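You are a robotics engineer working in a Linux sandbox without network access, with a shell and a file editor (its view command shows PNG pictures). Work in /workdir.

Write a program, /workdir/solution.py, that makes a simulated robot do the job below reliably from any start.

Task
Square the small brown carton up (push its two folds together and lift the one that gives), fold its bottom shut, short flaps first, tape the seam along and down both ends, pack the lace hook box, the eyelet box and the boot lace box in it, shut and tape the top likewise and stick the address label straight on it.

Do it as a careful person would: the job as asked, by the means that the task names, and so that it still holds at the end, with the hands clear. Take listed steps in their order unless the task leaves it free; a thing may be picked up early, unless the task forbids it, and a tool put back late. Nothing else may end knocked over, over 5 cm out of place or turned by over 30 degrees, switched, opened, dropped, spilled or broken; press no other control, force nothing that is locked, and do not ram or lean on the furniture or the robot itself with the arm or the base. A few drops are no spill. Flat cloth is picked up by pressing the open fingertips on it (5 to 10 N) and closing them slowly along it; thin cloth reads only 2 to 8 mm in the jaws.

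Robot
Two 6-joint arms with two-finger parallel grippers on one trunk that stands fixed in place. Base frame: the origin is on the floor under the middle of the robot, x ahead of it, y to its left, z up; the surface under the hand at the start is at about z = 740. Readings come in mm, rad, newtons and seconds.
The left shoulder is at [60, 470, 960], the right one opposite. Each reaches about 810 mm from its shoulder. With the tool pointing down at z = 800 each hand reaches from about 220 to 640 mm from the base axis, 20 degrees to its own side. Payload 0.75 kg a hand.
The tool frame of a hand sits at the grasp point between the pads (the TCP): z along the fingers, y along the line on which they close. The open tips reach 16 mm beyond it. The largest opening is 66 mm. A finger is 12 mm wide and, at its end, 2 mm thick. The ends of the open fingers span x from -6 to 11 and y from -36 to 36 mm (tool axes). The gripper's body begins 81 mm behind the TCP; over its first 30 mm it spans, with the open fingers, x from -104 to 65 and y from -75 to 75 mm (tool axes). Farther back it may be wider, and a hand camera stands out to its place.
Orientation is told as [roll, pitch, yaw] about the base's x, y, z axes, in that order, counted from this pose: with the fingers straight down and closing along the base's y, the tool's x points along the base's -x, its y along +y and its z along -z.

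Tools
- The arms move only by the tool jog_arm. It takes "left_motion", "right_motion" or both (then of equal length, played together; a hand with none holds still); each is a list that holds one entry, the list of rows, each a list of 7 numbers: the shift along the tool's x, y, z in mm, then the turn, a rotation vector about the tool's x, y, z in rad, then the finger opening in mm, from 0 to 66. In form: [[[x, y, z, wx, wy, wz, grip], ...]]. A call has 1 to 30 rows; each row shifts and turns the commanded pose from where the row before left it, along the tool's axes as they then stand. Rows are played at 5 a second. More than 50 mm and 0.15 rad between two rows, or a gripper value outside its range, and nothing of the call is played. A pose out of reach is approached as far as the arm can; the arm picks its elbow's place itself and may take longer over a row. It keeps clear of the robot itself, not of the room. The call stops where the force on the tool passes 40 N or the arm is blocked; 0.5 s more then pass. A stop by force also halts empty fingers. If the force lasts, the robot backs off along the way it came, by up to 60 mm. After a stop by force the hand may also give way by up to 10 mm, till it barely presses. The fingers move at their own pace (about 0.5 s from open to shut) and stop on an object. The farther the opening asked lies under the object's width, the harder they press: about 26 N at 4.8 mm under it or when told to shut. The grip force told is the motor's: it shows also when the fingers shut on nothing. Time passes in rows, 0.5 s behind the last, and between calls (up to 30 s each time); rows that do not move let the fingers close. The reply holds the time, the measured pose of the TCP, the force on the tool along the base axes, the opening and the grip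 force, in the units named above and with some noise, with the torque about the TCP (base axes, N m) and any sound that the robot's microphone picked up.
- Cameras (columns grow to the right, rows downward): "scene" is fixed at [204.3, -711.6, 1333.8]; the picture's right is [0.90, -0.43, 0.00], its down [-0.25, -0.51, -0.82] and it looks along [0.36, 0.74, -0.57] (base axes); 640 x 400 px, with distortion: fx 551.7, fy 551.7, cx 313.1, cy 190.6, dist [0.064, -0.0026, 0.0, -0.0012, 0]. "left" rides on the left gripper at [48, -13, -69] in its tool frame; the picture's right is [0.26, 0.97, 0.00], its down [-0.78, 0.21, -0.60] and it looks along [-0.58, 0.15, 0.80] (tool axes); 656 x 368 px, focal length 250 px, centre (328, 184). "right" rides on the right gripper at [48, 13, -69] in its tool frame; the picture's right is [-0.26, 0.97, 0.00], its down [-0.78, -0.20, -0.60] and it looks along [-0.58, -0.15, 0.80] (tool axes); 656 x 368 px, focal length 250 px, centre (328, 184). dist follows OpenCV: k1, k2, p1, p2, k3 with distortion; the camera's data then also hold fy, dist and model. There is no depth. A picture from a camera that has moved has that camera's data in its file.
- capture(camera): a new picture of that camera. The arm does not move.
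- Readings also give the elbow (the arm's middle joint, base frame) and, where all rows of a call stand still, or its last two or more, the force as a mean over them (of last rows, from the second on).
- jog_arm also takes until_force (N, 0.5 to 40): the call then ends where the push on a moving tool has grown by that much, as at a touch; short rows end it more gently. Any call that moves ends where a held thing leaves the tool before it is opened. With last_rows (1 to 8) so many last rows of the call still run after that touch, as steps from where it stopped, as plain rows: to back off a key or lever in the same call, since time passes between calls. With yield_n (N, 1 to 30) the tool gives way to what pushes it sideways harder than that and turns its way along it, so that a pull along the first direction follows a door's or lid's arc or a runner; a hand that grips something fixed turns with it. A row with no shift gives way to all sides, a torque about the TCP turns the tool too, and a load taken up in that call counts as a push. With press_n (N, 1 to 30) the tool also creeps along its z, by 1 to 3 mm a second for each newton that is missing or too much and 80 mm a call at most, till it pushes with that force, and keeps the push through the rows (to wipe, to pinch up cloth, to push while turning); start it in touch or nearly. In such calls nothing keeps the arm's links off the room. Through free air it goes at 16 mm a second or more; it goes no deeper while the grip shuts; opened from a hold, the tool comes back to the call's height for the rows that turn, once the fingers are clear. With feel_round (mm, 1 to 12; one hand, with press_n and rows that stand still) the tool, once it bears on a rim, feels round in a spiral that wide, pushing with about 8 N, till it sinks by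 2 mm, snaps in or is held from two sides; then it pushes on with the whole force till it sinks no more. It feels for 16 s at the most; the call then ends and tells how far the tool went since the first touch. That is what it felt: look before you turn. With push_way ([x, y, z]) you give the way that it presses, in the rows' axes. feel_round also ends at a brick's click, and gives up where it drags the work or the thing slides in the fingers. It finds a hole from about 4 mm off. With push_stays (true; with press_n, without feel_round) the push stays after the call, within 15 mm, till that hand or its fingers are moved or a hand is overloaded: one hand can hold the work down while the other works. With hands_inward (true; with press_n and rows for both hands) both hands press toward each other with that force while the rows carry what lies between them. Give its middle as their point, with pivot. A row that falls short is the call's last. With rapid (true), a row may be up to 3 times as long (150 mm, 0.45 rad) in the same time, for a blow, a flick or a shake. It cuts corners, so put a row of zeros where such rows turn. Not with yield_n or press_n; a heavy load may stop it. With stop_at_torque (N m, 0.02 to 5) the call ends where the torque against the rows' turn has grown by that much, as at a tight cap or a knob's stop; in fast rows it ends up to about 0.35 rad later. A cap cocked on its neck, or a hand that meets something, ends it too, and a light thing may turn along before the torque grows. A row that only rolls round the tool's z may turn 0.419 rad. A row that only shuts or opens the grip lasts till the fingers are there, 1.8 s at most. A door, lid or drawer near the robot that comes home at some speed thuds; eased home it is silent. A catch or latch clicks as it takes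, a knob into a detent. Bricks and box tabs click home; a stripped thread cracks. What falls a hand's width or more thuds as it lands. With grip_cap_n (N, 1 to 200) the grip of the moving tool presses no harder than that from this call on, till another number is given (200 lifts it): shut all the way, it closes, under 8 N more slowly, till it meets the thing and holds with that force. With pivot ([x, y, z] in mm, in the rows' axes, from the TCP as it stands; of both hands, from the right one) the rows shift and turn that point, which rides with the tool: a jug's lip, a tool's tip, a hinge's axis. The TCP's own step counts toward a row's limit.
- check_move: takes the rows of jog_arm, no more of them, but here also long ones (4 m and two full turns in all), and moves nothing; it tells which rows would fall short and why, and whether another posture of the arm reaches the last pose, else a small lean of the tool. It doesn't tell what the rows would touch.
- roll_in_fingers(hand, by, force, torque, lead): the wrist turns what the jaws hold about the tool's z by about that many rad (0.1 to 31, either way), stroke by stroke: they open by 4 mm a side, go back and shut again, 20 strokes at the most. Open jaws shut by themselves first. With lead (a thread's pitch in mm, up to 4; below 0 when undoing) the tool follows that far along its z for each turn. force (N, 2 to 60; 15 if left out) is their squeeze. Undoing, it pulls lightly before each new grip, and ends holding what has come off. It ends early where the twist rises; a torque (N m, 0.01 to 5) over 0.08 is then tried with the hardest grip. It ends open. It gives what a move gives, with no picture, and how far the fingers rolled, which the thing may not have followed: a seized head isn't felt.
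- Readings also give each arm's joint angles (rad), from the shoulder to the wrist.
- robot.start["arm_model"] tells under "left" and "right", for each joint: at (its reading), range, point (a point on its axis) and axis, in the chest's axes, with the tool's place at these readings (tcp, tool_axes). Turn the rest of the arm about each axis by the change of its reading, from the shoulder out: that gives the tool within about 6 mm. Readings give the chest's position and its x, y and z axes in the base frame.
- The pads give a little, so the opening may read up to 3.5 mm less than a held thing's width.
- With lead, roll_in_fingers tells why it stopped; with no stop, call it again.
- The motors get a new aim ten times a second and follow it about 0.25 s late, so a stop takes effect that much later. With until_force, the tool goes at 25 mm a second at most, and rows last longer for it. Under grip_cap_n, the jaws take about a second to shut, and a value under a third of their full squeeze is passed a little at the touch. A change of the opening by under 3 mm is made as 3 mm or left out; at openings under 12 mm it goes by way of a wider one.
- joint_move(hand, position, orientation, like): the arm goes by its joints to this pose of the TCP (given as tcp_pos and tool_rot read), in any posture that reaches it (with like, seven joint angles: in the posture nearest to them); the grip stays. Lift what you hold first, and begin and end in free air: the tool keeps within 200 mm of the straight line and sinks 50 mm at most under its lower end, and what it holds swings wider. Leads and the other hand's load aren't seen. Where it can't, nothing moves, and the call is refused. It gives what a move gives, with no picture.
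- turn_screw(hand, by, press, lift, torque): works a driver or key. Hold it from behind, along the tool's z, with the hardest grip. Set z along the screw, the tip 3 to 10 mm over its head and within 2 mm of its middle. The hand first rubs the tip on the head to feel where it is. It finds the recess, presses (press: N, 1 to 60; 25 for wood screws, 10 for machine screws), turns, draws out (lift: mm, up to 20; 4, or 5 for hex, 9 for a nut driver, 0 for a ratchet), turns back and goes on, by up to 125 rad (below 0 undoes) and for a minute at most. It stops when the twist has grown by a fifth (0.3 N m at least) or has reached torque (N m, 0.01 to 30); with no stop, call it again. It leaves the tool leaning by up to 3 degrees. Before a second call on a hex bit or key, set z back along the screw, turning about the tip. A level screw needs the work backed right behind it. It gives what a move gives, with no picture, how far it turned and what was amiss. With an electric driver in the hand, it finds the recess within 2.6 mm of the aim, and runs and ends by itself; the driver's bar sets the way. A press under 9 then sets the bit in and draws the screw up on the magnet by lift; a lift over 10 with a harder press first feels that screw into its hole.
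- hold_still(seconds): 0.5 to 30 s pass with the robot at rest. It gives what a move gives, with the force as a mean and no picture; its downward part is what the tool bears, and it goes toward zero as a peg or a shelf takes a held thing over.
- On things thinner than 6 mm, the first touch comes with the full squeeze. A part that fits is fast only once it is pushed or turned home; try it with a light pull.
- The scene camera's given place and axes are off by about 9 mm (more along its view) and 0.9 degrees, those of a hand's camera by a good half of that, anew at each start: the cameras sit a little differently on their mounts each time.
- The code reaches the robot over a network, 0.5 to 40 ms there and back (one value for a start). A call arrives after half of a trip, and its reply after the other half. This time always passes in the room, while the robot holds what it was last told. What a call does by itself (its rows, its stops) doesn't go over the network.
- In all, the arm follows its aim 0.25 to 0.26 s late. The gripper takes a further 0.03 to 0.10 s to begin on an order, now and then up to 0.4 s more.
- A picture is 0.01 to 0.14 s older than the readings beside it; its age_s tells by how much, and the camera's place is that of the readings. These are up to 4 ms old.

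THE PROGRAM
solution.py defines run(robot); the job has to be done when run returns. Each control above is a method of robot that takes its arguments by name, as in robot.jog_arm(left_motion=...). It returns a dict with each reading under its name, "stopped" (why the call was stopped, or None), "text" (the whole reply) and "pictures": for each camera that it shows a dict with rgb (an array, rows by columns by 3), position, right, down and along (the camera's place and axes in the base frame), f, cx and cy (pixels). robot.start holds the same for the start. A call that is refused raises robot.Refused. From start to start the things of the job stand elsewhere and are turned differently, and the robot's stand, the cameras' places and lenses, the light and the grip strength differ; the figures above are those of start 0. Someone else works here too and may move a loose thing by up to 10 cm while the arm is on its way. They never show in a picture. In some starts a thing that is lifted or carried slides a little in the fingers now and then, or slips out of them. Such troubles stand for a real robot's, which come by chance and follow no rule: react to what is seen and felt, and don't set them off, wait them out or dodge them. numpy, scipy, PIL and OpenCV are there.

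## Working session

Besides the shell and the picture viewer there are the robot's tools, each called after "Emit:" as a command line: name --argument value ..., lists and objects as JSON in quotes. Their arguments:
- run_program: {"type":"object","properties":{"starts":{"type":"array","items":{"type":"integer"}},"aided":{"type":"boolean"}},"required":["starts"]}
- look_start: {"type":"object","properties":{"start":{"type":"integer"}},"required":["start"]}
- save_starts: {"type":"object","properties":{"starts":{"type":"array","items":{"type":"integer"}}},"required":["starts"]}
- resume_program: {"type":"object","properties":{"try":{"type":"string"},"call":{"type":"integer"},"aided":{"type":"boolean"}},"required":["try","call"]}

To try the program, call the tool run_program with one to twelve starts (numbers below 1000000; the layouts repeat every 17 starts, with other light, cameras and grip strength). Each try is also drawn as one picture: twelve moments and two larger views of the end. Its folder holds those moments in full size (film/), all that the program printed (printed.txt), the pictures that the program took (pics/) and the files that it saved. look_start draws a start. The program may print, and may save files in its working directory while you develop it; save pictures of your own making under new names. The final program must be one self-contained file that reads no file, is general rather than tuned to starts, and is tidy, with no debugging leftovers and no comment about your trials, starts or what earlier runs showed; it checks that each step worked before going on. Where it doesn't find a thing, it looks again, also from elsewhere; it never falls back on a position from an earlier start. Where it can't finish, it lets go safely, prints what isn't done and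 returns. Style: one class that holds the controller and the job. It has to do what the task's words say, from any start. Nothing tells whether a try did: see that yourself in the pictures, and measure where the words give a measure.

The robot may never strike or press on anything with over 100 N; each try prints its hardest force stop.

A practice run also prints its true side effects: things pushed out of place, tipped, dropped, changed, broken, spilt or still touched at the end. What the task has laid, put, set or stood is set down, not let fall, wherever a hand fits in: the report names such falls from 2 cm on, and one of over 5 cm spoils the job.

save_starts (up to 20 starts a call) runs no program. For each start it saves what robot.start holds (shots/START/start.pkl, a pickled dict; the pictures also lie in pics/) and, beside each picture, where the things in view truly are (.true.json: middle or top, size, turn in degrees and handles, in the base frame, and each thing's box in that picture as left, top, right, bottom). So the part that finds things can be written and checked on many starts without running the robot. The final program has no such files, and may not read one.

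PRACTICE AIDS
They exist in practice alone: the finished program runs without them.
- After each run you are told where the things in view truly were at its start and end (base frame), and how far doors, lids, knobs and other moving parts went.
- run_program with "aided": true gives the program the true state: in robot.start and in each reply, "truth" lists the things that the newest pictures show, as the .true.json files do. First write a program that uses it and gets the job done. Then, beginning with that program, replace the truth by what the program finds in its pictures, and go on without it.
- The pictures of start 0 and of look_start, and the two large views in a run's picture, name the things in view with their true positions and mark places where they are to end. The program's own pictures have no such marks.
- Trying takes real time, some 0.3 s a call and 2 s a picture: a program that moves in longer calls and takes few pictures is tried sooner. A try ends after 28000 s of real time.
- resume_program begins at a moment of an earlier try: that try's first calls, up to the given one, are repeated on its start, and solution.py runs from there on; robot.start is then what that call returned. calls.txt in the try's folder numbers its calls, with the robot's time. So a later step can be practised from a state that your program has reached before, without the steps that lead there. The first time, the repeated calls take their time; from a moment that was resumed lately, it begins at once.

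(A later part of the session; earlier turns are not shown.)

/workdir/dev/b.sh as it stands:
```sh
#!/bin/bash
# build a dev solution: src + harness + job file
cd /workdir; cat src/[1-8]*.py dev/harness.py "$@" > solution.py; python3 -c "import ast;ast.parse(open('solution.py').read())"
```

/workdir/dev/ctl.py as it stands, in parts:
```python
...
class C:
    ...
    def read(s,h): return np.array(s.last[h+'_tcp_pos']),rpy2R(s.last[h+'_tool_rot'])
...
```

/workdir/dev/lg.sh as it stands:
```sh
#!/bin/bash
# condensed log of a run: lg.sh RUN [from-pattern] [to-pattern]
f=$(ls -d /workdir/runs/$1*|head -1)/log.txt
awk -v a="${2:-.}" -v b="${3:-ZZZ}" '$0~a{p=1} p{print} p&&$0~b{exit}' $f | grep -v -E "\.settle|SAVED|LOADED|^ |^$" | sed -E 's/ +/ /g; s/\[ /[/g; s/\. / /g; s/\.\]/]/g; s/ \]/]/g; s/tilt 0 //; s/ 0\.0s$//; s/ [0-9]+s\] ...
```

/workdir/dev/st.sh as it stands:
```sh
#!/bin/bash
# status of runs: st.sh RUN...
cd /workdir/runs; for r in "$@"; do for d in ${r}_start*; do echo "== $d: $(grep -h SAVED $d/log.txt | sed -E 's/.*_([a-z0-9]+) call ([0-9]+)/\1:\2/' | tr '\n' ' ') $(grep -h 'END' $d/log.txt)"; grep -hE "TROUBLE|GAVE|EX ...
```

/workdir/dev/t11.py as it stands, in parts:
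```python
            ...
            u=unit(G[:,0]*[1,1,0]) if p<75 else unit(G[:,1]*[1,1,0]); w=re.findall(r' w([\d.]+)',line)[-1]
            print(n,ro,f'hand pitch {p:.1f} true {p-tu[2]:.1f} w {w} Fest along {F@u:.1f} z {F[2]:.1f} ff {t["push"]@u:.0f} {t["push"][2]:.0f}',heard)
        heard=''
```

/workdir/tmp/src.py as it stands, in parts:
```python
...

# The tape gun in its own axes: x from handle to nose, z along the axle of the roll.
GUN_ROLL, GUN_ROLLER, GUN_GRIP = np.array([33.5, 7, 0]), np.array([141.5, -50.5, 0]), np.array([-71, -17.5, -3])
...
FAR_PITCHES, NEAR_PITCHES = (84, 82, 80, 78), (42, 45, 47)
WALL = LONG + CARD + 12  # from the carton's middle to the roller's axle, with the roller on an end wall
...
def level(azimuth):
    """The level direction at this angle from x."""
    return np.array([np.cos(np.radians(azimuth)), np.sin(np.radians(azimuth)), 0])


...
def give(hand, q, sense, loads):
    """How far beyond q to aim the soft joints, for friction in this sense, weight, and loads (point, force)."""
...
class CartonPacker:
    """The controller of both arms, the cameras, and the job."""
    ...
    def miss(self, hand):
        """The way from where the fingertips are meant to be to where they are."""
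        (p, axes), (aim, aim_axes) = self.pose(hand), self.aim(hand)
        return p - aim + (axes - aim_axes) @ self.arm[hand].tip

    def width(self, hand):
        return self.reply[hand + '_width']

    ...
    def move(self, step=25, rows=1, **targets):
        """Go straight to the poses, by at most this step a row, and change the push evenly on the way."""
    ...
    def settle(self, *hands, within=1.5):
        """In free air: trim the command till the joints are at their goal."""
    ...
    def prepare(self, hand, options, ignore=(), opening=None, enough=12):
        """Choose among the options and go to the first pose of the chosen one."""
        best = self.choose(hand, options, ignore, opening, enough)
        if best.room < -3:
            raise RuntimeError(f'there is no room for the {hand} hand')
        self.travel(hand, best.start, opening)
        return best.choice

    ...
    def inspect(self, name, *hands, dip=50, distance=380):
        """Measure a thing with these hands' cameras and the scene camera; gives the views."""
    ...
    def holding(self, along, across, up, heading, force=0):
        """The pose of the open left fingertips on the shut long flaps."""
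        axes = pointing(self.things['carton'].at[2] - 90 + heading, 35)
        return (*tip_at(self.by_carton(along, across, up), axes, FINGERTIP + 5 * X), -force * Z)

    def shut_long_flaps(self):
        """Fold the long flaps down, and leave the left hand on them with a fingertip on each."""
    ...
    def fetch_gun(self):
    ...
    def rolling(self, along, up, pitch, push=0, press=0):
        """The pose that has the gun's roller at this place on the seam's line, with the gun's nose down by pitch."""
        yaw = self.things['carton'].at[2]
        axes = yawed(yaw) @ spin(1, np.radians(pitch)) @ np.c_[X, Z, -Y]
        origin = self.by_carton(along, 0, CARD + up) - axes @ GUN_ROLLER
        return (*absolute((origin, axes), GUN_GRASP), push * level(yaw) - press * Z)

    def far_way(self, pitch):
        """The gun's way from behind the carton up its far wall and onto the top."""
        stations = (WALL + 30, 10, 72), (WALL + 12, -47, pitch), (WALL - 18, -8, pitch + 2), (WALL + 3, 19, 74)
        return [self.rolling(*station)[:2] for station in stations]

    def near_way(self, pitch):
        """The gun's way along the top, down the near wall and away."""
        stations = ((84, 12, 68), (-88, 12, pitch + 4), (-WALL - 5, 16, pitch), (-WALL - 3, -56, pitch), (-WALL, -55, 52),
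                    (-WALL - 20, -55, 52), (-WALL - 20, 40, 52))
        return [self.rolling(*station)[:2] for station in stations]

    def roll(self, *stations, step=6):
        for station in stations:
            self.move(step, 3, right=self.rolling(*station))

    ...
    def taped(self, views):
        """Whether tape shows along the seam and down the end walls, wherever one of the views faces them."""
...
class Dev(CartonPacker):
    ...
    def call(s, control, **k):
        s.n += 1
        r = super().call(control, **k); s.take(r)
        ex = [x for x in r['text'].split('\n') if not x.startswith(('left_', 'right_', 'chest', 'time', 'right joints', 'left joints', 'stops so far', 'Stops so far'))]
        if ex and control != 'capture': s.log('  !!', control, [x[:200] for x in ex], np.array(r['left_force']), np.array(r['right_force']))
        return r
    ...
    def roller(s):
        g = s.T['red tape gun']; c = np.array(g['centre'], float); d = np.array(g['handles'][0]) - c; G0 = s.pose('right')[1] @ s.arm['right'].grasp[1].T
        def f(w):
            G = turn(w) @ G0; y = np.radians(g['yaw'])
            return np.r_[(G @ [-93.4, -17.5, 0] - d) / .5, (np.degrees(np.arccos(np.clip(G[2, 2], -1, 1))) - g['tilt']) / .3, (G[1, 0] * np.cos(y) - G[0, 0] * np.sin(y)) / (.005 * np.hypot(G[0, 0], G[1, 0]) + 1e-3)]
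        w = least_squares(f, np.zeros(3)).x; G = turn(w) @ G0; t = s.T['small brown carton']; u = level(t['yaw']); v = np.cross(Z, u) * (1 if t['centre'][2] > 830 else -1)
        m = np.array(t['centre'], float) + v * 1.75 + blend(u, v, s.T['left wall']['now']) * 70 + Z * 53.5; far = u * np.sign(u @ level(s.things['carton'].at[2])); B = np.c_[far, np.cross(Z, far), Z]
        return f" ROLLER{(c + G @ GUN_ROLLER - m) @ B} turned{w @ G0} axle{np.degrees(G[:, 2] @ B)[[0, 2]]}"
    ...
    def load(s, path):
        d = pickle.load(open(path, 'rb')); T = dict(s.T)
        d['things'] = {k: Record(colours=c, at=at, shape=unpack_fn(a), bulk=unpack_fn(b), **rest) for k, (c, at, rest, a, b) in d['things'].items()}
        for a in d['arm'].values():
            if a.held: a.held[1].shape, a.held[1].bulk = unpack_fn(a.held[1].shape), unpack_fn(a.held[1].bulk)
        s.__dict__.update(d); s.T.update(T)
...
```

```bash
cd /workdir; python3 - <<'E'
import re
s=open('dev/t11.py').read()
s=s.replace("print(n,ro,f'hand pitch {p:.1f} true {p-tu[2]:.1f} w {w} Fest along {F@u:.1f} z {F[2]:.1f} ff {t[\"push\"]@u:.0f} {t[\"push\"][2]:.0f}',heard)",
"arm=L.axes@tip; lev=np.cross(arm,u if ro[2]<0 else Z)@L.hinges[5]/1000\n            print(n,ro,f'p {p-tu[2]:.1f} tw {tu[2]:.1f} w {w} tau6 {14*e[5]:.2f} sense {t[\"sense\"][5]:.1f} F6 {14*e[5]/lev:.1f} ff {t[\"push\"]@u:.0f} {t[\"push\"][2]:.0f}',heard)")
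open('dev/t11.py','w').write(s)
E
python3 - <<'E'
import pickle
t=pickle.load(open('/workdir/runs/085_start1/trace.pkl','rb')); print(len(t), t[0]['n'], t[-1]['n'])
E
grep -n ROLLER runs/085_start1/log.txt | head -2 | cut -c1-60; python3 dev/t11.py 084_start5 085_start1/ 085_start8 | head -120
```

```text
814 5 996
183:[336 684s]    .fetch_gun:1351  L tip[307 -205.2 917.2] m
185:[341 697s]    .start_tape:1380  L tip[307.1 -205.1 917 ]
== 084_start5
304 [126.5   1.4 -44.7] p 79.9 tw -0.2 w 21.7 tau6 0.10 sense 1.0 F6 -0.9 ff 0 0 
305 [115.9   4.7 -49.2] p 80.9 tw 0.1 w 21.7 tau6 0.03 sense -0.3 F6 -0.2 ff 0 0 
306 [115.8   1.2 -44.3] p 80.8 tw 0.0 w 21.7 tau6 0.20 sense 1.0 F6 -1.9 ff 0 0 
307 [114.9   2.4 -44.1] p 81.1 tw -0.2 w 21.7 tau6 0.32 sense 1.0 F6 -3.0 ff 0 0 
308 [117.    1.7 -43.5] p 80.2 tw 1.3 w 21.7 tau6 0.30 sense 1.0 F6 -2.8 ff 0 0 
309 [114.8  -0.1 -43.2] p 80.9 tw 0.8 w 21.8 tau6 0.42 sense 1.0 F6 -3.9 ff 0 0 
310 [116.5   0.9 -43.5] p 80.2 tw 2.2 w 21.9 tau6 0.41 sense 1.0 F6 -3.8 ff 0 0 rip 
311 [116.1   5.8  -9.5] p 77.7 tw 2.8 w 22.0 tau6 0.42 sense 1.0 F6 -3.8 ff 0 0 rip 
312 [120.5   4.1  -9.7] p 77.0 tw 1.1 w 21.7 tau6 -0.00 sense -1.0 F6 0.0 ff 0 0 
313 [120.5   3.   18.5] p 73.2 tw 1.0 w 21.7 tau6 0.05 sense -1.0 F6 -3.6 ff 0 0 
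314 [84.3  4.  19.5] p 67.4 tw 0.8 w 21.7 tau6 0.05 sense -1.0 F6 -2.0 ff 0 0 
315 [78.9  3.9 10.4] p 67.8 tw 0.7 w 21.7 tau6 0.27 sense -1.0 F6 -11.1 ff 0 -13 rip 
327 [-19.4  -0.9  10.5] p 53.8 tw 2.2 w 21.9 tau6 0.52 sense -1.0 F6 -11.1 ff 0 -13 rip, rip, rip 
329 [-87.5  -1.   10.5] p 44.4 tw 3.1 w 22.0 tau6 0.51 sense -1.0 F6 -8.5 ff 0 -13 rip, rip 
330 [-92.8   1.4  18.3] p 43.7 tw 0.3 w 21.7 tau6 -0.06 sense -1.0 F6 0.9 ff 0 0 
331 [-119.8    1.6   19.7] p 40.9 tw 0.5 w 21.7 tau6 -0.08 sense -1.0 F6 1.1 ff 0 0 
332 [-116.1    0.6  -13. ] p 40.7 tw 0.3 w 21.7 tau6 -0.20 sense -1.0 F6 2.5 ff 0 0 
334 [-115.3    2.2  -19.3] p 42.4 tw -2.5 w 22.2 tau6 -0.41 sense 1.0 F6 5.0 ff 9 0 rip 
336 [-115.9    1.6  -49.9] p 43.0 tw -3.7 w 22.3 tau6 -0.29 sense -1.0 F6 3.6 ff 9 0 rip 
338 [-121.2   -0.7  -54.6] p 53.9 tw -5.3 w 22.5 tau6 -0.31 sense 1.0 F6 3.3 ff 8 0 snap Traceback (most recent call last):
  File "/workdir/dev/t11.py", line 6, in <module>
    d=glob.glob('/workdir/runs/'+r+'*')[0]; tr=pickle.load(open(d+'/trace.pkl','rb')); sh=pickle.load(open(d+'/shots.pkl','rb'))
                                                           ~~~~^^^^^^^^^^^^^^^^^^^^^
NotADirectoryError: [Errno 20] Not a directory: '/workdir/runs/085_start1/log.txt/trace.pkl'
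```

```bash
cd /workdir; sed -i "s#d=glob.glob('/workdir/runs/'+r+'\*')\[0\]#d=sorted(glob.glob('/workdir/runs/'+r+'*'))[0]#" dev/t11.py; python3 dev/t11.py 085_start1 085_start8 | awk '/==/ || $2 ~ /^\[ *-11/ || /rip|snap/ || (prev ~ /\[11/ && $2 ~ /^\[11/ && 0) {print} {prev=$2}' | sed -E 's/ +/ /g; s/sense //' | cut -c1-110; python3 dev/t11.py 085_start8 | sed -n 2,16p | sed -E 's/ +/ /g; s/sense //' | cut -c1-110
```

```text
== 085_start1
347 [114.9 -6. -42.9] p 81.3 tw 0.4 w 21.8 tau6 0.51 1.0 F6 -4.7 ff 0 0 rip 
348 [115.5 -6.8 -9.3] p 78.0 tw 1.9 w 21.8 tau6 0.49 1.0 F6 -4.5 ff 0 0 rip 
352 [78.5 -7.3 10.5] p 67.7 tw 1.0 w 21.8 tau6 0.23 -1.0 F6 -9.7 ff 0 -13 rip 
358 [-22.2 -7.6 10.5] p 53.9 tw 1.8 w 21.8 tau6 0.37 -1.0 F6 -7.9 ff 0 -13 rip, rip, rip 
359 [-85.4 -9.1 11.1] p 43.8 tw 3.9 w 22.0 tau6 0.31 -1.0 F6 -5.2 ff 0 -13 rip, rip 
361 [-119.4 -2.4 19.2] p 40.5 tw 1.3 w 21.8 tau6 -0.43 -1.0 F6 6.3 ff 0 0 
362 [-116.6 -4.8 -13.2] p 40.0 tw 1.4 w 21.8 tau6 0.23 -1.0 F6 -2.7 ff 0 0 
363 [-116.3 -8.3 -20.9] p 42.2 tw -1.7 w 22.0 tau6 -0.54 1.0 F6 6.5 ff 9 0 
364 [-115.5 -5.4 -51. ] p 42.4 tw -2.4 w 22.0 tau6 -0.66 -1.0 F6 8.0 ff 9 0 rip, rip 
365 [-117.5 -7.8 -54.7] p 51.8 tw -2.9 w 22.0 tau6 -0.18 1.0 F6 1.9 ff 8 0 snap 
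748 [115.9 -3.6 -37.6] p 81.9 tw 2.3 w 21.8 tau6 0.44 1.0 F6 -4.1 ff 0 0 rip 
749 [116.2 1.7 -7.3] p 78.3 tw 4.8 w 22.2 tau6 0.37 1.0 F6 -3.4 ff 0 0 rip 
753 [74.8 -3.9 10.4] p 67.9 tw 1.2 w 21.8 tau6 0.17 -1.0 F6 -7.3 ff 0 -13 rip 
759 [-26.6 -3.7 11. ] p 54.5 tw 1.6 w 21.8 tau6 0.44 -1.0 F6 -9.6 ff 0 -13 rip, rip, rip 
760 [-96.4 -4. 10.8] p 45.9 tw 2.1 w 21.8 tau6 0.39 -1.0 F6 -6.5 ff 0 -13 rip, rip 
764 [-113.7 -6.3 -15.1] p 41.6 tw -2.6 w 22.0 tau6 -0.28 -0.1 F6 3.5 ff 9 0 
765 [-114.7 -8.2 -49. ] p 42.3 tw -3.6 w 22.2 tau6 -0.02 -1.0 F6 0.3 ff 9 0 
766 [-115.5 -7.2 -49.4] p 51.3 tw -3.5 w 22.2 tau6 -0.05 1.0 F6 0.6 ff 8 0 snap 
845 [116. -8.2 -38.3] p 82.2 tw 3.8 w 22.0 tau6 0.58 1.0 F6 -5.4 ff 0 0 rip 
846 [114.6 -5. -1.1] p 78.6 tw 5.9 w 22.4 tau6 0.33 0.7 F6 -3.1 ff 0 0 rip, rip 
856 [-30.1 -8. 11.2] p 55.6 tw 1.8 w 21.8 tau6 0.30 -1.0 F6 -6.9 ff 0 -13 rip, rip, rip 
857 [-110.7 -7.2 5.5] p 49.1 tw 1.2 w 21.8 tau6 0.01 -1.0 F6 -0.2 ff 0 -13 rip, rip 
861 [-114.4 -12. -8.3] p 40.9 tw -1.9 w 22.0 tau6 -0.17 0.0 F6 2.2 ff 9 0 rip 
862 [-113.6 -11.4 -41.3] p 41.0 tw -2.3 w 22.0 tau6 -0.03 -1.0 F6 0.4 ff 9 0 
863 [-115.3 -10.8 -42.4] p 51.3 tw -3.6 w 22.2 tau6 -0.05 1.0 F6 0.6 ff 8 0 snap 
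== 085_start8
345 [116.9 4.3 -33.9] p 79.2 tw 4.9 w 22.4 tau6 0.33 1.0 F6 -3.0 ff 0 0 rip 
346 [112.5 4.9 0.3] p 77.0 tw 4.9 w 22.8 tau6 0.29 1.0 F6 287.0 ff 0 0 rip 
350 [80.8 1.7 10.3] p 68.7 tw -0.1 w 21.8 tau6 0.21 -1.0 F6 -8.8 ff 0 -13 rip 
356 [-17.4 -2.1 10. ] p 54.5 tw 1.8 w 21.9 tau6 0.43 -1.0 F6 -9.2 ff 0 -13 rip, rip, rip 
357 [-84.3 -0.3 9.7] p 45.0 tw 2.9 w 22.3 tau6 0.43 -1.0 F6 -7.1 ff 0 -13 rip, rip 
359 [-114.5 2.3 18.1] p 41.4 tw -0.2 w 21.8 tau6 -0.00 -1.0 F6 0.1 ff 0 0 
360 [-116.6 0.5 -16.4] p 41.7 tw -0.6 w 21.8 tau6 0.36 -1.0 F6 -4.4 ff 0 0 
361 [-116.8 3.7 -22.9] p 44.7 tw -5.4 w 22.8 tau6 -0.27 1.0 F6 3.3 ff 9 0 
362 [-116. 4.5 -55.2] p 44.9 tw -5.8 w 23.0 tau6 0.02 -1.0 F6 -0.3 ff 9 0 snap, rip 
363 [-119.5 2.1 -55.1] p 54.5 tw -6.6 w 23.1 tau6 -0.08 1.0 F6 0.8 ff 8 0 snap 
508 [116.3 0.5 -43.7] p 79.8 tw 4.8 w 22.4 tau6 0.33 1.0 F6 -3.0 ff 0 0 rip 
509 [114.7 1. -15.5] p 77.7 tw 5.1 w 22.6 tau6 0.43 1.0 F6 -4.0 ff 0 0 rip 
513 [82.8 4. 10.5] p 67.5 tw 0.5 w 21.8 tau6 0.38 -1.0 F6 -15.3 ff 0 -13 rip 
519 [-5.4 3. 10.9] p 50.8 tw 5.7 w 22.8 tau6 0.47 -1.0 F6 -10.2 ff 0 -13 rip, rip, rip 
520 [-76.6 4.4 10.8] p 42.4 tw 5.8 w 22.8 tau6 0.51 -1.0 F6 -8.6 ff 0 -13 rip, rip 
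521 [-92.8 8. 10.8] p 44.9 tw -0.2 w 21.8 tau6 -0.12 -1.0 F6 1.9 ff 0 0 rip 
522 [-119.4 6.7 11.7] p 42.5 tw 0.0 w 21.8 tau6 0.16 -1.0 F6 -2.4 ff 0 0 
524 [-117.4 6.5 -26.8] p 44.5 tw -4.6 w 22.4 tau6 -0.31 1.0 F6 3.8 ff 9 0 
525 [-118.6 7.2 -58.3] p 45.0 tw -5.1 w 22.4 tau6 -0.25 -1.0 F6 3.0 ff 9 0 
526 [-120.1 4.5 -60. ] p 54.4 tw -5.6 w 22.8 tau6 -0.32 1.0 F6 3.5 ff 8 0 snap 
607 [115.5 13.7 -42.6] p 79.7 tw 4.2 w 22.4 tau6 0.41 1.0 F6 -3.8 ff 0 0 rip 
608 [116.7 13.1 -13.6] p 76.8 tw 5.4 w 22.6 tau6 0.44 1.0 F6 -4.0 ff 0 0 rip 
612 [80.4 12.4 11.5] p 68.2 tw -0.0 w 21.8 tau6 0.37 -1.0 F6 -15.0 ff 0 -13 rip 
618 [-6.9 10. 10.6] p 51.4 tw 5.5 w 22.8 tau6 0.47 -1.0 F6 -10.5 ff 0 -13 rip, rip, rip 
619 [-78.1 11. 10.6] p 42.7 tw 5.6 w 22.8 tau6 0.64 -1.0 F6 -10.8 ff 0 -13 rip, rip 
622 [-119.3 12.5 -20.1] p 42.5 tw -0.8 w 21.8 tau6 0.34 -1.0 F6 -4.1 ff 0 0 
623 [-118.6 11. -26.8] p 44.6 tw -4.2 w 22.3 tau6 -0.01 1.0 F6 0.2 ff 9 0 
624 [-117.1 11.6 -55.6] p 44.5 tw -4.9 w 22.4 tau6 -0.02 -1.0 F6 0.2 ff 9 0 
625 [-119.6 10.9 -57.6] p 53.8 tw -5.2 w 22.8 tau6 -0.22 1.0 F6 2.4 ff 8 0 snap 
332 [129.5 3.8 -43.8] p 79.5 tw -0.1 w 21.8 tau6 0.09 1.0 F6 -0.9 ff 0 0 
333 [126.9 4. -49.4] p 80.5 tw -0.3 w 21.8 tau6 0.05 1.0 F6 -0.5 ff 0 0 
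334 [121.5 3.9 -57.8] p 81.7 tw -0.5 w 21.8 tau6 0.06 1.0 F6 -0.6 ff 0 0 
335 [125.7 0.1 -48.2] p 80.9 tw -0.9 w 21.8 tau6 0.04 1.0 F6 -0.3 ff 0 0 
336 [116.7 1.3 -47.1] p 81.1 tw -0.6 w 21.8 tau6 0.16 -0.3 F6 -1.4 ff 0 0 
337 [116. 4.5 -43.1] p 81.0 tw -0.6 w 21.8 tau6 0.21 1.0 F6 -1.9 ff 0 0 
338 [116. 1.2 -38.3] p 80.7 tw -0.3 w 21.8 tau6 0.29 1.0 F6 -2.7 ff 0 0 
339 [116.6 0.9 -37.5] p 80.3 tw 0.5 w 21.8 tau6 0.35 1.0 F6 -3.3 ff 0 0 
340 [116.6 0.9 -36.5] p 80.3 tw 1.0 w 21.8 tau6 0.38 1.0 F6 -3.5 ff 0 0 
341 [118.6 0.6 -36.8] p 79.4 tw 2.2 w 21.9 tau6 0.43 1.0 F6 -3.9 ff 0 0 
342 [116.6 3.7 -35.6] p 79.9 tw 2.5 w 22.1 tau6 0.40 1.0 F6 -3.7 ff 0 0 
343 [117.3 3.4 -34.8] p 79.5 tw 3.5 w 22.3 tau6 0.36 1.0 F6 -3.3 ff 0 0 
344 [117.3 3.4 -34.8] p 79.5 tw 3.7 w 22.3 tau6 0.45 1.0 F6 -4.1 ff 0 0 
345 [116.9 4.3 -33.9] p 79.2 tw 4.9 w 22.4 tau6 0.33 1.0 F6 -3.0 ff 0 0 rip 
346 [112.5 4.9 0.3] p 77.0 tw 4.9 w 22.8 tau6 0.29 1.0 F6 287.0 ff 0 0 rip 
```

```bash
cd /workdir
cat > dev/j6.py <<'E'
def gun1(s):
    s.inspect('tape gun', 'right', dip=70, distance=330); s.shut_long_flaps(); s.fetch_gun()
def gauge(s, tag):
    t = s.trace[-1]; q = t['q'] + s.arm['right'].offset; e = t['cmd'] - t['q'] - give('right', q, t['sense'], s.arm['right'].loads); r = s.roller()
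    print(tag, r.split(' axle')[0].replace('ROLLER', '').replace('turned', ''), 'w', s.width('right'), f'tau6 {14 * e[5]:.2f}', 'T', np.round(np.array(s.reply['right_wrist_torque']) @ level(s.things['carton'].at[2] - 90), 2), 'F', np.round(np.array(s.reply['right_force']) @ level(s.things['carton'].at[2])), 'Lm', np.round(s.miss('left') @ level(s.things['carton'].at[2]), 1), s.heard.replace('heard: ', '').upper(), file=s.res); s.heard = ''
def exp(s):
    s.res = open('res.txt', 'w', buffering=1)
    ways = (((far, near), s.far_way(far) + s.near_way(near)) for near in NEAR_PITCHES for far in FAR_PITCHES)
    pitch, near = s.prepare('right', ways, ['carton', 'left']); pitch = 76
    s.move(12, right=s.rolling(WALL + 12, -47, pitch)); s.settle('right'); gauge(s, 'free')
    for depth in list(range(0, 66, 5)) + [40, 20, 0, -10]:
        s.move(3, 2, right=s.rolling(WALL - depth, depth / 5 - 48, pitch + depth / 5)); gauge(s, depth)
    s.roll((WALL + 10, 20, 74), (82, 30, 68), step=8)
    for station in ((-64, 0, 14, -35), (-68, 68, 19, -35), (-40, 70, 25, 0), (0, 55, 20, 0)):
        s.move(12, left=s.holding(*station))
    s.move(6, left=s.holding(0, 55, 0, 0, 18))
    s.roll((-20, 70, 55), (-WALL - 12, 60, 42), (-WALL - 12, -40, 42), step=12); s.settle('right'); gauge(s, 'free')
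    for depth in list(range(0, 56, 5)) + [30, 15, 0, -10]:
        s.move(3, 2, right=s.rolling(-WALL + depth, -40 + depth / 3, 42 - depth / 5)); gauge(s, depth)
def steps(s): return [('shift1', None), ('gun1', lambda: gun1(s)), ('exp', lambda: exp(s))]
CartonPacker.attempt = lambda s, t, f: (f(), True)[1]
E
dev/b.sh dev/j3.py dev/j6.py
```

```text
(no output)
```

Emit:
resume_program --try "085_start8" --call 299 --aided true

```text
start 8: the program ran to its end; ended at 782 s after 83 calls; force stops 1, the hardest at 49 N; side effects: findings front bottom is still touched; tape gun is still touched; picture: runs/086_start8/film.png
truly, at the start (base frame, mm): small brown carton middle [395.0, -104.0, 742.0], turned -88.0 degrees; lace hook box middle [332.0, 330.0, 766.0], turned -94.0 degrees; small brown carton inside top [350.0, -105.0, 813.0], turned -88.0 degrees; eyelet box middle [327.0, 243.0, 765.0], turned -94.0 degrees; boot lace box middle [322.0, 160.0, 764.0], turned -94.0 degrees; address label middle [477.0, 167.0, 815.0], turned -108.0 degrees; goods board middle [327.0, 245.0, 744.0], turned -94.0 degrees; small brown carton left bottom flap middle [311.0, -77.0, 748.0], turned to 0.0 degrees (shut 90.0, open 0.0); small brown carton front bottom flap middle [308.0, -107.0, 742.0], turned to 0.0 degrees (shut 90.0, open 0.0); small brown carton left wall middle [394.0, -74.0, 748.0], turned to 2.0 degrees (shut 90.0, open 0.0); label feeder middle [502.0, 159.0, 777.0], turned -108.0 degrees; small brown carton back bottom flap middle [313.0, -247.0, 751.0], turned to 0.0 degrees (shut 90.0, open 0.0); small brown carton back wall middle [399.0, -244.0, 751.0], turned to 178.0 degrees (shut 90.0, open 0.0); small brown carton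 left top flap middle [476.0, -71.0, 748.0], turned to 0.0 degrees (shut 90.0, open 0.0); small brown carton front top flap middle [481.0, -101.0, 742.0], turned to 0.0 degrees (shut 90.0, open 0.0); small brown carton right bottom flap middle [318.0, -277.0, 744.0], turned to -0.0 degrees (shut 90.0, open 0.0)
truly, at the end (base frame, mm): small brown carton middle [326.0, -52.0, 861.0], turned -139.0 degrees; lace hook box middle [332.0, 330.0, 766.0], turned -94.0 degrees; eyelet box middle [327.0, 243.0, 765.0], turned -94.0 degrees; boot lace box middle [322.0, 160.0, 764.0], turned -94.0 degrees; address label middle [477.0, 167.0, 815.0], turned -108.0 degrees; small brown carton right bottom flap middle [321.0, -153.0, 906.0], turned to 93.2 degrees (shut 90.0, open 0.0); small brown carton front bottom flap middle [350.0, -79.0, 912.0], turned to 90.7 degrees (shut 90.0, open 0.0); small brown carton back bottom flap middle [396.0, -144.0, 934.0], turned to 53.0 degrees (shut 90.0, open 0.0); small brown carton right wall middle [293.0, -175.0, 861.0], turned to 87.2 degrees (shut 90.0, open 0.0); red tape gun middle [210.0, -289.0, 1000.0], turned 31.0 degrees; small brown carton back wall middle [415.0, -165.0, 861.0], turned to 92.8 degrees (shut 90.0, open 0.0); small brown carton left wall middle [448.0, -43.0, 861.0], turned to 87.2 degrees (shut 90.0, open 0.0); small brown carton right top flap middle [293.0, -175.0, 779.0], turned to 0.0 degrees (shut 90.0, open 0.0); small brown carton front top flap middle [327.0, -53.0, 775.0], turned to 1.5 degrees (shut 90.0, open 0.0); small brown carton back top flap middle [415.0, -165.0, 775.0], turned to 0.4 degrees (shut 90.0, open 0.0); small brown carton left top flap middle [448.0, -43.0, 779.0], turned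 to -0.0 degrees (shut 90.0, open 0.0)
truly, parts that move: small brown carton left bottom flap turns from 90 (shut) to 0 (open) degrees: 0 at the start, 0 to 151.3 on the way, 91.6 at the end; small brown carton front bottom flap turns from 90 (shut) to 0 (open) degrees: 0 at the start, -1.5 to 90.7 on the way, 90.7 at the end; small brown carton left wall turns from 90 (shut) to 0 (open) degrees: 2 at the start, 2 to 135 on the way, 87.2 at the end; small brown carton back bottom flap turns from 90 (shut) to 0 (open) degrees: 0 at the start, -19.2 to 90.5 on the way, 53 at the end; small brown carton back wall turns from 90 (shut) to 0 (open) degrees: 178 at the start, 45 to 178 on the way, 92.8 at the end; small brown carton left top flap turns from 90 (shut) to 0 (open) degrees: 0 at the start, 0 to 0 on the way, -0 at the end; small brown carton front top flap turns from 90 (shut) to 0 (open) degrees: 0 at the start, -0.9 to 4.1 on the way, 1.5 at the end; small brown carton right bottom flap turns from 90 (shut) to 0 (open) degrees: -0 at the start, -0 to 153.9 on the way, 93.2 at the end
EXC D', name, 'call', s.n)
    ~~~~~~~~~~~^^^^^^^^^^^^^^^^^^^^^^^^^^^^^^
TypeError: cannot pickle 'TextIOWrapper' instances
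```

```bash
cd /workdir; sed -E 's/ +/ /g' runs/086_start8/res.txt; dev/st.sh 086; ls runs/086_start8/film | tail -2
```

```text
free [128.1 1.8 -45. ] [-0.2 0.2 0. ] w 21.8 tau6 0.04 T -0.52 F 25.0 Lm 2.2 
0 [117. 0.8 -48. ] [-1.9 0.4 -0.5] w 21.8 tau6 0.21 T -0.15 F 25.0 Lm 2.2 
5 [116.8 3.5 -42.1] [1.3 0.5 0.2] w 21.8 tau6 0.25 T 0.64 F -13.0 Lm 2.2 
10 [117.3 0.7 -38.2] [-0.4 0.4 1.2] w 21.8 tau6 0.29 T 0.87 F -15.0 Lm 2.3 
15 [118.2 -0.3 -37.3] [-1.3 0.4 2.1] w 21.9 tau6 0.34 T 0.78 F -5.0 Lm 2.3 
20 [118.7 2.3 -36.4] [2.1 0.6 4.1] w 22.3 tau6 0.37 T 0.97 F -14.0 Lm 2.3 RIP
25 [115.3 1.8 -35.3] [3.1 0.6 4.5] w 22.6 tau6 0.36 T 0.98 F -16.0 Lm 2.3 
30 [116. 1.8 -34.3] [3.3 0.6 5.1] w 22.8 tau6 0.51 T 1.31 F -16.0 Lm 2.3 
35 [116.7 -1.6 -33.4] [0.5 0.1 6. ] w 23.0 tau6 0.64 T 1.68 F -13.0 Lm 2.3 
40 [116.9 -4.4 -31.4] [-1.8 -0.3 6.7] w 23.5 tau6 0.65 T 1.73 F -14.0 Lm 2.3 
45 [116.5 -3.3 -30.4] [-1.4 -0.6 7.3] w 23.8 tau6 0.77 T 2.04 F -12.0 Lm 2.4 
50 [116.6 -4.9 -30.3] [-3.7 -1.1 7.6] w 24.1 tau6 0.85 T 2.25 F -11.0 Lm 2.4 
55 [116.2 -6. -29.1] [-6.5 -1.8 7.7] w 24.5 tau6 0.91 T 2.41 F -9.0 Lm 2.1 
60 [116.6 -6.2 -28.5] [-9.2 -2.8 8. ] w 24.7 tau6 0.71 T 1.57 F -12.0 Lm 1.7 
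65 [118.3 -5.4 -28.5] [-8.8 -2.8 8.4] w 24.7 tau6 0.85 T 2.27 F -12.0 Lm 1.8 
40 [116.7 -3.8 -41.3] [-4.2 -1.5 5.8] w 23.5 tau6 0.16 T -0.18 F 26.0 Lm 1.9 
20 [115.9 -5.1 -44.9] [-1.8 -1.5 0.8] w 21.9 tau6 0.01 T -0.33 F 22.0 Lm 2.0 
0 [132.8 -5.2 -49.9] [-2.4 -1.5 0.3] w 21.8 tau6 -0.10 T -0.47 F 23.0 Lm 2.1 SNAP
-10 [141.7 -4.4 -52.3] [-2. -1.6 -0.3] w 21.8 tau6 -0.05 T -0.52 F 23.0 Lm 2.1 
free [-176. -45.9 -43.7] [-1.3 -1.7 -0.8] w 21.8 tau6 -0.11 T -0.32 F -4.0 Lm 1.0 
0 [-160.4 -46.6 -40.3] [-1.3 -1.4 0.1] w 21.8 tau6 -0.14 T -0.47 F -10.0 Lm 1.0 
5 [-158.2 -45. -41.3] [-1.4 -1.5 -0.5] w 21.8 tau6 -0.16 T -0.65 F -3.0 Lm 1.0 
10 [-151.1 -46.7 -38.4] [-0.5 -1.4 -0.2] w 21.8 tau6 -0.16 T -0.4 F -1.0 Lm 1.0 
15 [-147.5 -49. -37.4] [-1.3 -1.7 -0.5] w 21.8 tau6 -0.04 T -0.62 F -4.0 Lm 1.0 
20 [-143.5 -49. -35.6] [-1.5 -1.5 -0.8] w 21.8 tau6 -0.32 T -0.64 F -7.0 Lm 1.0 
25 [-138.7 -49.4 -34.6] [-0.2 -1.5 -1. ] w 21.8 tau6 -0.28 T -0.66 F -4.0 Lm 0.9 
30 [-132.7 -49.6 -32.6] [-0.4 -1.6 -0.7] w 21.8 tau6 -0.18 T -0.62 F -6.0 Lm 0.9 
35 [-126.6 -52. -29.6] [-1.3 -1.7 -0.3] w 21.8 tau6 -0.49 T -0.64 F -7.0 Lm 0.9 
40 [-122. -51.8 -28.6] [-0.7 -1.5 -0.9] w 21.8 tau6 -0.14 T -0.36 F -2.0 Lm 0.9 
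45 [-120.4 -50.8 -29.9] [-0.7 -1.5 -0.8] w 21.8 tau6 -0.26 T -0.72 F -6.0 Lm 0.9 
50 [-120.7 -51.8 -33.6] [-0.5 -1.8 -2.8] w 22.1 tau6 -0.42 T -0.82 F -7.0 Lm 1.0 
55 [-120.9 -49.8 -38.9] [-1. -1.3 -5.3] w 22.8 tau6 -0.28 T -0.96 F -10.0 Lm 1.0 
30 [-145.4 -48. -43.7] [-0.5 -1.3 -5.1] w 22.8 tau6 -0.07 T -0.18 F 7.0 Lm 1.0 
15 [-159. -45.7 -46.7] [-0.2 -1.5 -4.7] w 22.8 tau6 -0.06 T -0.09 F 4.0 Lm 1.0 
0 [-176.3 -43.5 -53.8] [-0.2 -1.4 -5.5] w 22.8 tau6 -0.15 T -0.11 F 3.0 Lm 0.9 
-10 [-185.7 -43.4 -55.2] [-1.3 -1.3 -5. ] w 22.8 tau6 -0.20 T -0.07 F -3.0 Lm 1.0 
== 086_start8: gun1:327     pickle.dump(d, open(name + '.pkl', 'wb')); s.log('SAVED', name, 'call', s.n)  [382 782s] END real 258
[382 782s] EXC Traceback (most recent call last):
TypeError: cannot pickle 'TextIOWrapper' instances
10_689s.png
11_782s.png
```

```bash
cd /workdir; grep -E 'measure boot' runs/085_start1/log.txt | sed -E 's/ +/ /g' | cut -c1-190; grep -hE 'shut_long_flaps:1296' runs/08[4-6]*/log.txt runs/07[0-9]*/log.txt | sed -E 's/ +/ /g; s/tip\[[^]]*\]//g; s/TRUE[^{]*//' | cut -c1-220 | head; W=200 dev/lg.sh 085_start8 '^.62[5-9] ' 'TROUBLE' | sed -E 's/ axle\[[^]]*\]//' | head -20; sed -n '/^ *63[0-4]/p' runs/085_start8/calls.txt | cut -c1-250
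```

```text
[100 212s] measure boot lace box [27, 28, 26] from [335. 105. -10. 749.] to [334.8 100. -5.3 749. ] sup 0.68 sh 0.77 TRUE [338.0, 99.0, 764.0] -95.0 tilt 0
[547 1018s] measure boot lace box [84] from [334.8 100. -5.3 749. ] to [331. 98.3 -4.7 749. ] sup 1.00 sh 0.93 TRUE [338.0, 99.0, 764.0] -95.0 tilt 0
[578 1067s] measure boot lace box [90] from [331. 98.3 -4.7 749. ] to [235. 38.3 -36.7 749. ] sup 0.00 sh 0.00 TRUE [353.0, 183.0, 764.0] -91.0 tilt 0
[578 1067s] measure boot lace box [90] from [345. 170. 0. 749.] to [347.6 182.1 0.1 749. ] sup 0.97 sh 0.91 TRUE [353.0, 183.0, 764.0] -91.0 tilt 0
[580 1068s] measure boot lace box [91] from [347.6 182.1 0.1 749. ] to [346. 182.1 -0.5 749. ] sup 1.00 sh 0.93 TRUE [353.0, 183.0, 764.0] -91.0 tilt 0
[606 1105s] measure boot lace box [92] from [280. -20. 0. 740.] to [273.3 -20.4 -1.6 740. ] sup 1.00 sh 0.94 TRUE [286.0, -21.0, 755.0] -91.0 tilt 0
[627 1134s] measure boot lace box [93] from [ 363.9 -179.9 142.9 783. ] to [ 374.9 -180. 145.2 783. ] sup 0.70 sh 0.84 TRUE [377.0, -181.0, 795.0] -123.0 tilt 2
[312 648s] .shut_long_flaps:1296 L  m[-3.7 1.1 2.5] F[-7 19 4] R  m[5.4 -6.2 4.6] F[17 -0 2] {'leftB': 85, 'frontB': 28, 'backB': 26, 'rightB': 93}
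[681 1257s] .shut_long_flaps:1296 L  m[-8.9 -2.1 5.3] F[-9 23 4] R  m[9.6 -3.7 9.7] F[21 3 0] {'leftB': 90, 'frontB': 90, 'backB': 90, 'leftT': 92, 'frontT': 25, 'backT': 20, 'rightB': 90, 'rightT': 89}
[714 1325s] .shut_long_flaps:1296 L  m[-10.8 -2.2 1.5] F[-9 24 5] w50.6 g0.2 R  m[8.9 -5.7 5.9] F[20 2 1] {'leftB': 90, 'frontB': 90, 'backB': 90, 'leftT': 92, 'frontT': 25, 'backT': 22, 'rightB': 90, 'rightT': 89}
[309 671s] .shut_long_flaps:1296 L  m[-2.4 -0.5 3.2] F[-7 22 1] R  m[4.5 -6.4 0.7] F[18 -2 1] {'leftB': 92, 'frontB': 31, 'backB': 29, 'rightB': 94}
[307 670s] .shut_long_flaps:1296 L  m[-2.5 0.1 2.5] F[-8 22 2] R  m[3.8 -6.7 -0.3] F[17 -3 2] {'leftB': 92, 'frontB': 31, 'backB': 29, 'rightB': 94, 'backT': 2}
[625] !! jog_arm [heard: snap] [-1.9 -1 21.8] [-10.8 -4.5 -9.7]
[625] .finish_tape:1411 L tip[343.2 -139.8 919] m[-0.3 0.7 3.9] F[-2 -1 22] R tip[278.7 -241 868.6] m[10.1 5.2 10.1] F[-11 -4 -10] w22.8 g25.2 ROLLER[-119.6 10.9 -57.6] turned[-0.3 2.5 -5.2] axle[2.5 
[626] .finish_tape:1413 L tip[343.2 -139.8 919.1] m[-0.3 0.7 4] F[-1 0 23] R tip[253.9 -256 862.1] m[2.4 0.5 2.6] F[7 1 -6] w22.8 g24.8 ROLLER[-151.5 11.6 -64.1] turned[-0.5 2.6 -6] 
[627] .finish_tape:1413 L tip[343.2 -139.8 919.1] m[-0.3 0.7 4] F[-1 -1 23] R tip[252.2 -256.1 954.6] m[0.7 0.4 0.1] F[-6 1 -13] w22.8 g24.9 ROLLER[-153 12 28.7] turned[-0 2.5 -6] 
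[628] .finish_tape:1414 L tip[344 -140 925.2] m[0.5 0.6 -1.9] F[0 1 -8] ROLLER[-153.3 12 28.7] turned[-0.8 3 -5.8] 
[631] !! joint_move [stopped (right hand): the held thing left the tool; the commanded pose is now the measured one] [3.7 -8.5 3] [1.1 -3.5 -9.4]
[633] .set_down:458 R tip[640.4 -584.1 816.4] m[4.1 -4.8 23.4] F[-4 0 9] ROLLER[-84.8 -436.8 -145.5] turned[-2.9 0.7 -17.2] 
[637] .set_down:461 R tip[645.7 -589.5 824.8] m[9.4 -10.2 39.8] F[-4 -0 30] ROLLER[-84.8 -436.8 -145.5] turned[-0.6 3.8 -18.6] 
[638] .set_down:463 R tip[645.6 -586.3 823.1] m[9.3 -7.1 35.1] F[2 1 6] ROLLER[-84.8 -436.8 -145.5] turned[-0.5 3.3 -19.2] 
[639] .fingers:469 R tip[446.7 -552.2 796.9] m[9.6 -6.3 22.9] F[5 -3 16] 
[640] !! jog_arm [stopped in row 3 (right hand): the force on the tool passed its limit at 40 N (the readings are from after the stop); the commanded pose is now the measured one] [-2.3 4.4 -1.3] [-2.
[640] .return_gun:1428 R tip[432.3 -544.2 796.9] m[0 0 0] F[-3 1 1] 
[640] TROUBLE tape1 the move was stopped (stopped in row 3 (right hand): the force on the tool passed its limit at 40 N (the readings are from after the stop); the commanded pose is now the measured o
630 1239.6 s joint_move
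631 1241.3 s jog_arm
632 1242.9 s jog_arm
633 1243.8 s jog_arm
634 1244.5 s jog_arm
```

```bash
cd /workdir; W=250 dev/lg.sh 085_start12 '^.19[0-9] ' 'TROUBLE' | sed -E 's/ F\[[^]]*\]//g' | head -40
```

```text
(no output)
```

```bash
cd /workdir; W=330 dev/lg.sh 085_start12 '^.20[0-9] ' 'TROUBLE' | sed -E 's/ F\[[^]]*\]//g' | head -40; grep -E 'measure (board|label|boot|lace|eye|tape)' runs/085_start12/log.txt | sed -E 's/ +/ /g; s/from \[[^]]*\]//' | cut -c1-150
```

```text
[200] measure carton [52, 53, 54] from [421.6 -172.9 -88.7 -18.8] to [418.7 -175.7 -89.1 -18.8] sup 0.82 sh 0.98 TRUE [418 -171 742] -90.0 W 2.0 {}
[200] ===== square
[200] choose right (90, 86) room 86 [33 17 99 -2 60 33]
[202] measure carton [55] from [418.7 -175.7 -89.1 -18.8] to [423.3 -176.1 -89 -18.8] sup 0.86 sh 1.00 TRUE [418 -171 742] -90.0 W 2.0 {}
[203] .slide_flat:1042 R tip[423.6 -247.1 762.5] m[-1 -1 0] 
[204] .slide_flat:1043 R tip[421 -248.9 747.6] m[-3.5 -2.8 -2.9] 
[205] .slide_flat:1044 R tip[405.3 -236.3 748] m[-3.2 -1.8 -2.5] 
[206] .slide_flat:1045 R tip[404.8 -235 748.7] m[-3.7 -0.5 -1.8] 
[207] .slide_flat:1047 R tip[406.9 -233 789.6] m[-1.7 1.5 -0.9] 
[211] measure carton [56, 57] from [400 -165 -83 -18.8] to [402.3 -164.9 -87.8 -0] sup 0.80 sh 0.98 TRUE [418 -171 742] -90.0 W 2.0 {}
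[211] choose left (45, 54, 90) room 7 [59 35 86 -23 25 -55]
[213] measure carton [58] from [402.3 -164.9 -87.8 -0] to [406.3 -160.5 -87.6 -0] sup 0.80 sh 0.98 TRUE [402 -158 742] -89.0 W 2.0 {}
[213] choose right (90,) room 41 [-3 16 116 31 55 -25]
[216] measure carton [59, 60] from [406.3 -160.5 -87.6 -0] to [405.8 -160.1 -87.9 -0] sup 0.84 sh 0.98 TRUE [402 -158 742] -89.0 W 2.0 {}
[217] .open_carton:1092 L tip[402.8 -47.7 755.9] m[-0.4 -0.1 2.5] R tip[412.9 -394.9 759.4] m[-1.4 -1.1 -0.5] TRUE [402 -158 742] -89.0 W 2.0 {}
[219] .open_carton:1094 L tip[402.2 -49.8 740.8] m[-1.1 -0.2 -0.7] 
[220] .open_carton:1095 L tip[404.5 -58 741] m[0.9 -0.5 1.2] TRUE [402 -160 742] -89.0 W 2.0 {}
[221] .break_open:1054 R tip[411.5 -392.9 744.5] m[-2.7 -0.1 -3.9] 
[222] .break_open:1056 R tip[410.9 -390 752.1] m[-3.3 0.8 -1.9] TRUE [402 -161 742] -89.0 W 2.0 {}
[226] .break_open:1060 L tip[404.6 -59.1 741] m[1 -1.5 1.3] R tip[415.6 -382.4 753.4] m[1.8 0.4 -0.7] w40.7 g2.5 
[227] .break_open:1060 L tip[404.9 -59.5 740.9] m[1.3 -2 1.2] R tip[415.3 -381.9 753.5] m[1.5 0 -0.5] w42.4 g8.2 
[228] .break_open:1060 L tip[405.3 -59.9 741] m[1.7 -2.4 1.2] R tip[413.7 -375.9 792.9] m[0.1 -0.1 3.7] w42.1 g7.0 TRUE [401 -162 742] -90.0 W 18.4 {}
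[229] .break_open:1060 L tip[405.8 -60.2 741] m[2.2 -2.7 1.2] R tip[416.2 -356.2 833] m[3.3 0.3 4.1] w40.9 g2.9 TRUE [403 -163 742] -89.0 W 37.2 {}
[230] .open_carton:1097 L tip[405.8 -60.1 740.9] m[2.2 -2.6 1.1] R tip[416.6 -354.9 834.2] m[3.9 -6.4 1.4] w40.7 g2.3 TRUE [403 -163 742] -89.0 W 38.1 {}
[231] .open_carton:1098 R tip[421.1 -276.4 889] m[11.9 -22.8 -2.5] w42.2 g7.4 TRUE [407 -164 745] -87.0 tilt 2 W 75.9 {leftB: 9}
[232] .open_carton:1099 R tip[423 -272.5 885.5] m[13.7 -17.8 -0.1] w41.6 g5.0 TRUE [407 -163 743] -87.0 tilt 1 W 78.6 {leftB: 12}
[233] .open_carton:1101 L tip[395.6 -49.7 743.2] m[-4.6 4.6 -10.9] TRUE [396 -154 742] -85.0 W 80.2 {leftB: 13}
[235] .open_carton:1103 R tip[405 -140.5 851.3] m[-0.2 0.9 -2.6] TRUE [329 -64 766] -70.0 tilt 14 W 25.2 {}
[236] .wait 0.0 40.0 0.1 TRUE [329 -64 766] -70.0 tilt 14 W 25.2 {}
[237] .open_carton:1105 R tip[410.8 -278.6 897.6] m[0.6 1.6 1.2] 
[238] .open_carton:1107 R tip[411.1 -281.4 936.2] m[0.9 -1.2 -0.3] 
[244] measure carton [61, 62] from [405.8 -159.2 -87.9 90] to [363.8 -218.3 -60.1 150] sup 0.31 sh 0.90 TRUE [329 -64 766] -70.0 tilt 14 W 25.2 {}
[244] measure carton [61, 62] from [350 -120 -160 90] to [373.9 -161.3 -158.3 66.2] sup 0.49 sh 0.96 TRUE [329 -64 766] -70.0 tilt 14 W 25.2 {}
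[244] WHY [far@0/6, far@0/6, far@0/6, far@0/6, far@0/6, far@0/6, far@0/6, far@0/6]
[244] choose left None room -inf 0.0
[244] TROUBLE square there is no room for the left hand @square_up>reach_for>prepare
[96 222s] measure lace hook box [27, 28, 26]  to [393.8 219.3 2.3 749. ] sup 0.90 sh 0.98 TRUE [393.0, 220.0, 766.0] -90.0 tilt 0
[96 222s] measure eyelet box [27, 28, 26]  to [393.9 132. -0. 749. ] sup 0.79 sh 0.79 TRUE [393.0, 133.0, 765.0] -90.0 tilt 0
[96 222s] measure boot lace box [27, 28, 26]  to [393.5 48.3 -1.7 749. ] sup 0.60 sh 0.78 TRUE [393.0, 49.0, 764.0] -90.0 tilt 0
[96 222s] measure board [27, 28, 26]  to [393.3 132.7 0.5 740. ] sup 0.72 sh 0.46 TRUE [393.0, 135.0, 744.0] -90.0 tilt 0
[96 222s] measure label [27, 28, 26]  to [571.3 120.8 0. 815. ] sup 1.00 sh 0.98 TRUE [572.0, 120.0, 815.0] -90.0 tilt 0
[96 222s] measure tape gun [29, 30, 26]  to [ 505.7 -528.6 0.8 769. ] sup 0.88 sh 0.97 TRUE [498.0, -529.0, 769.0] 0.0 tilt 0
```

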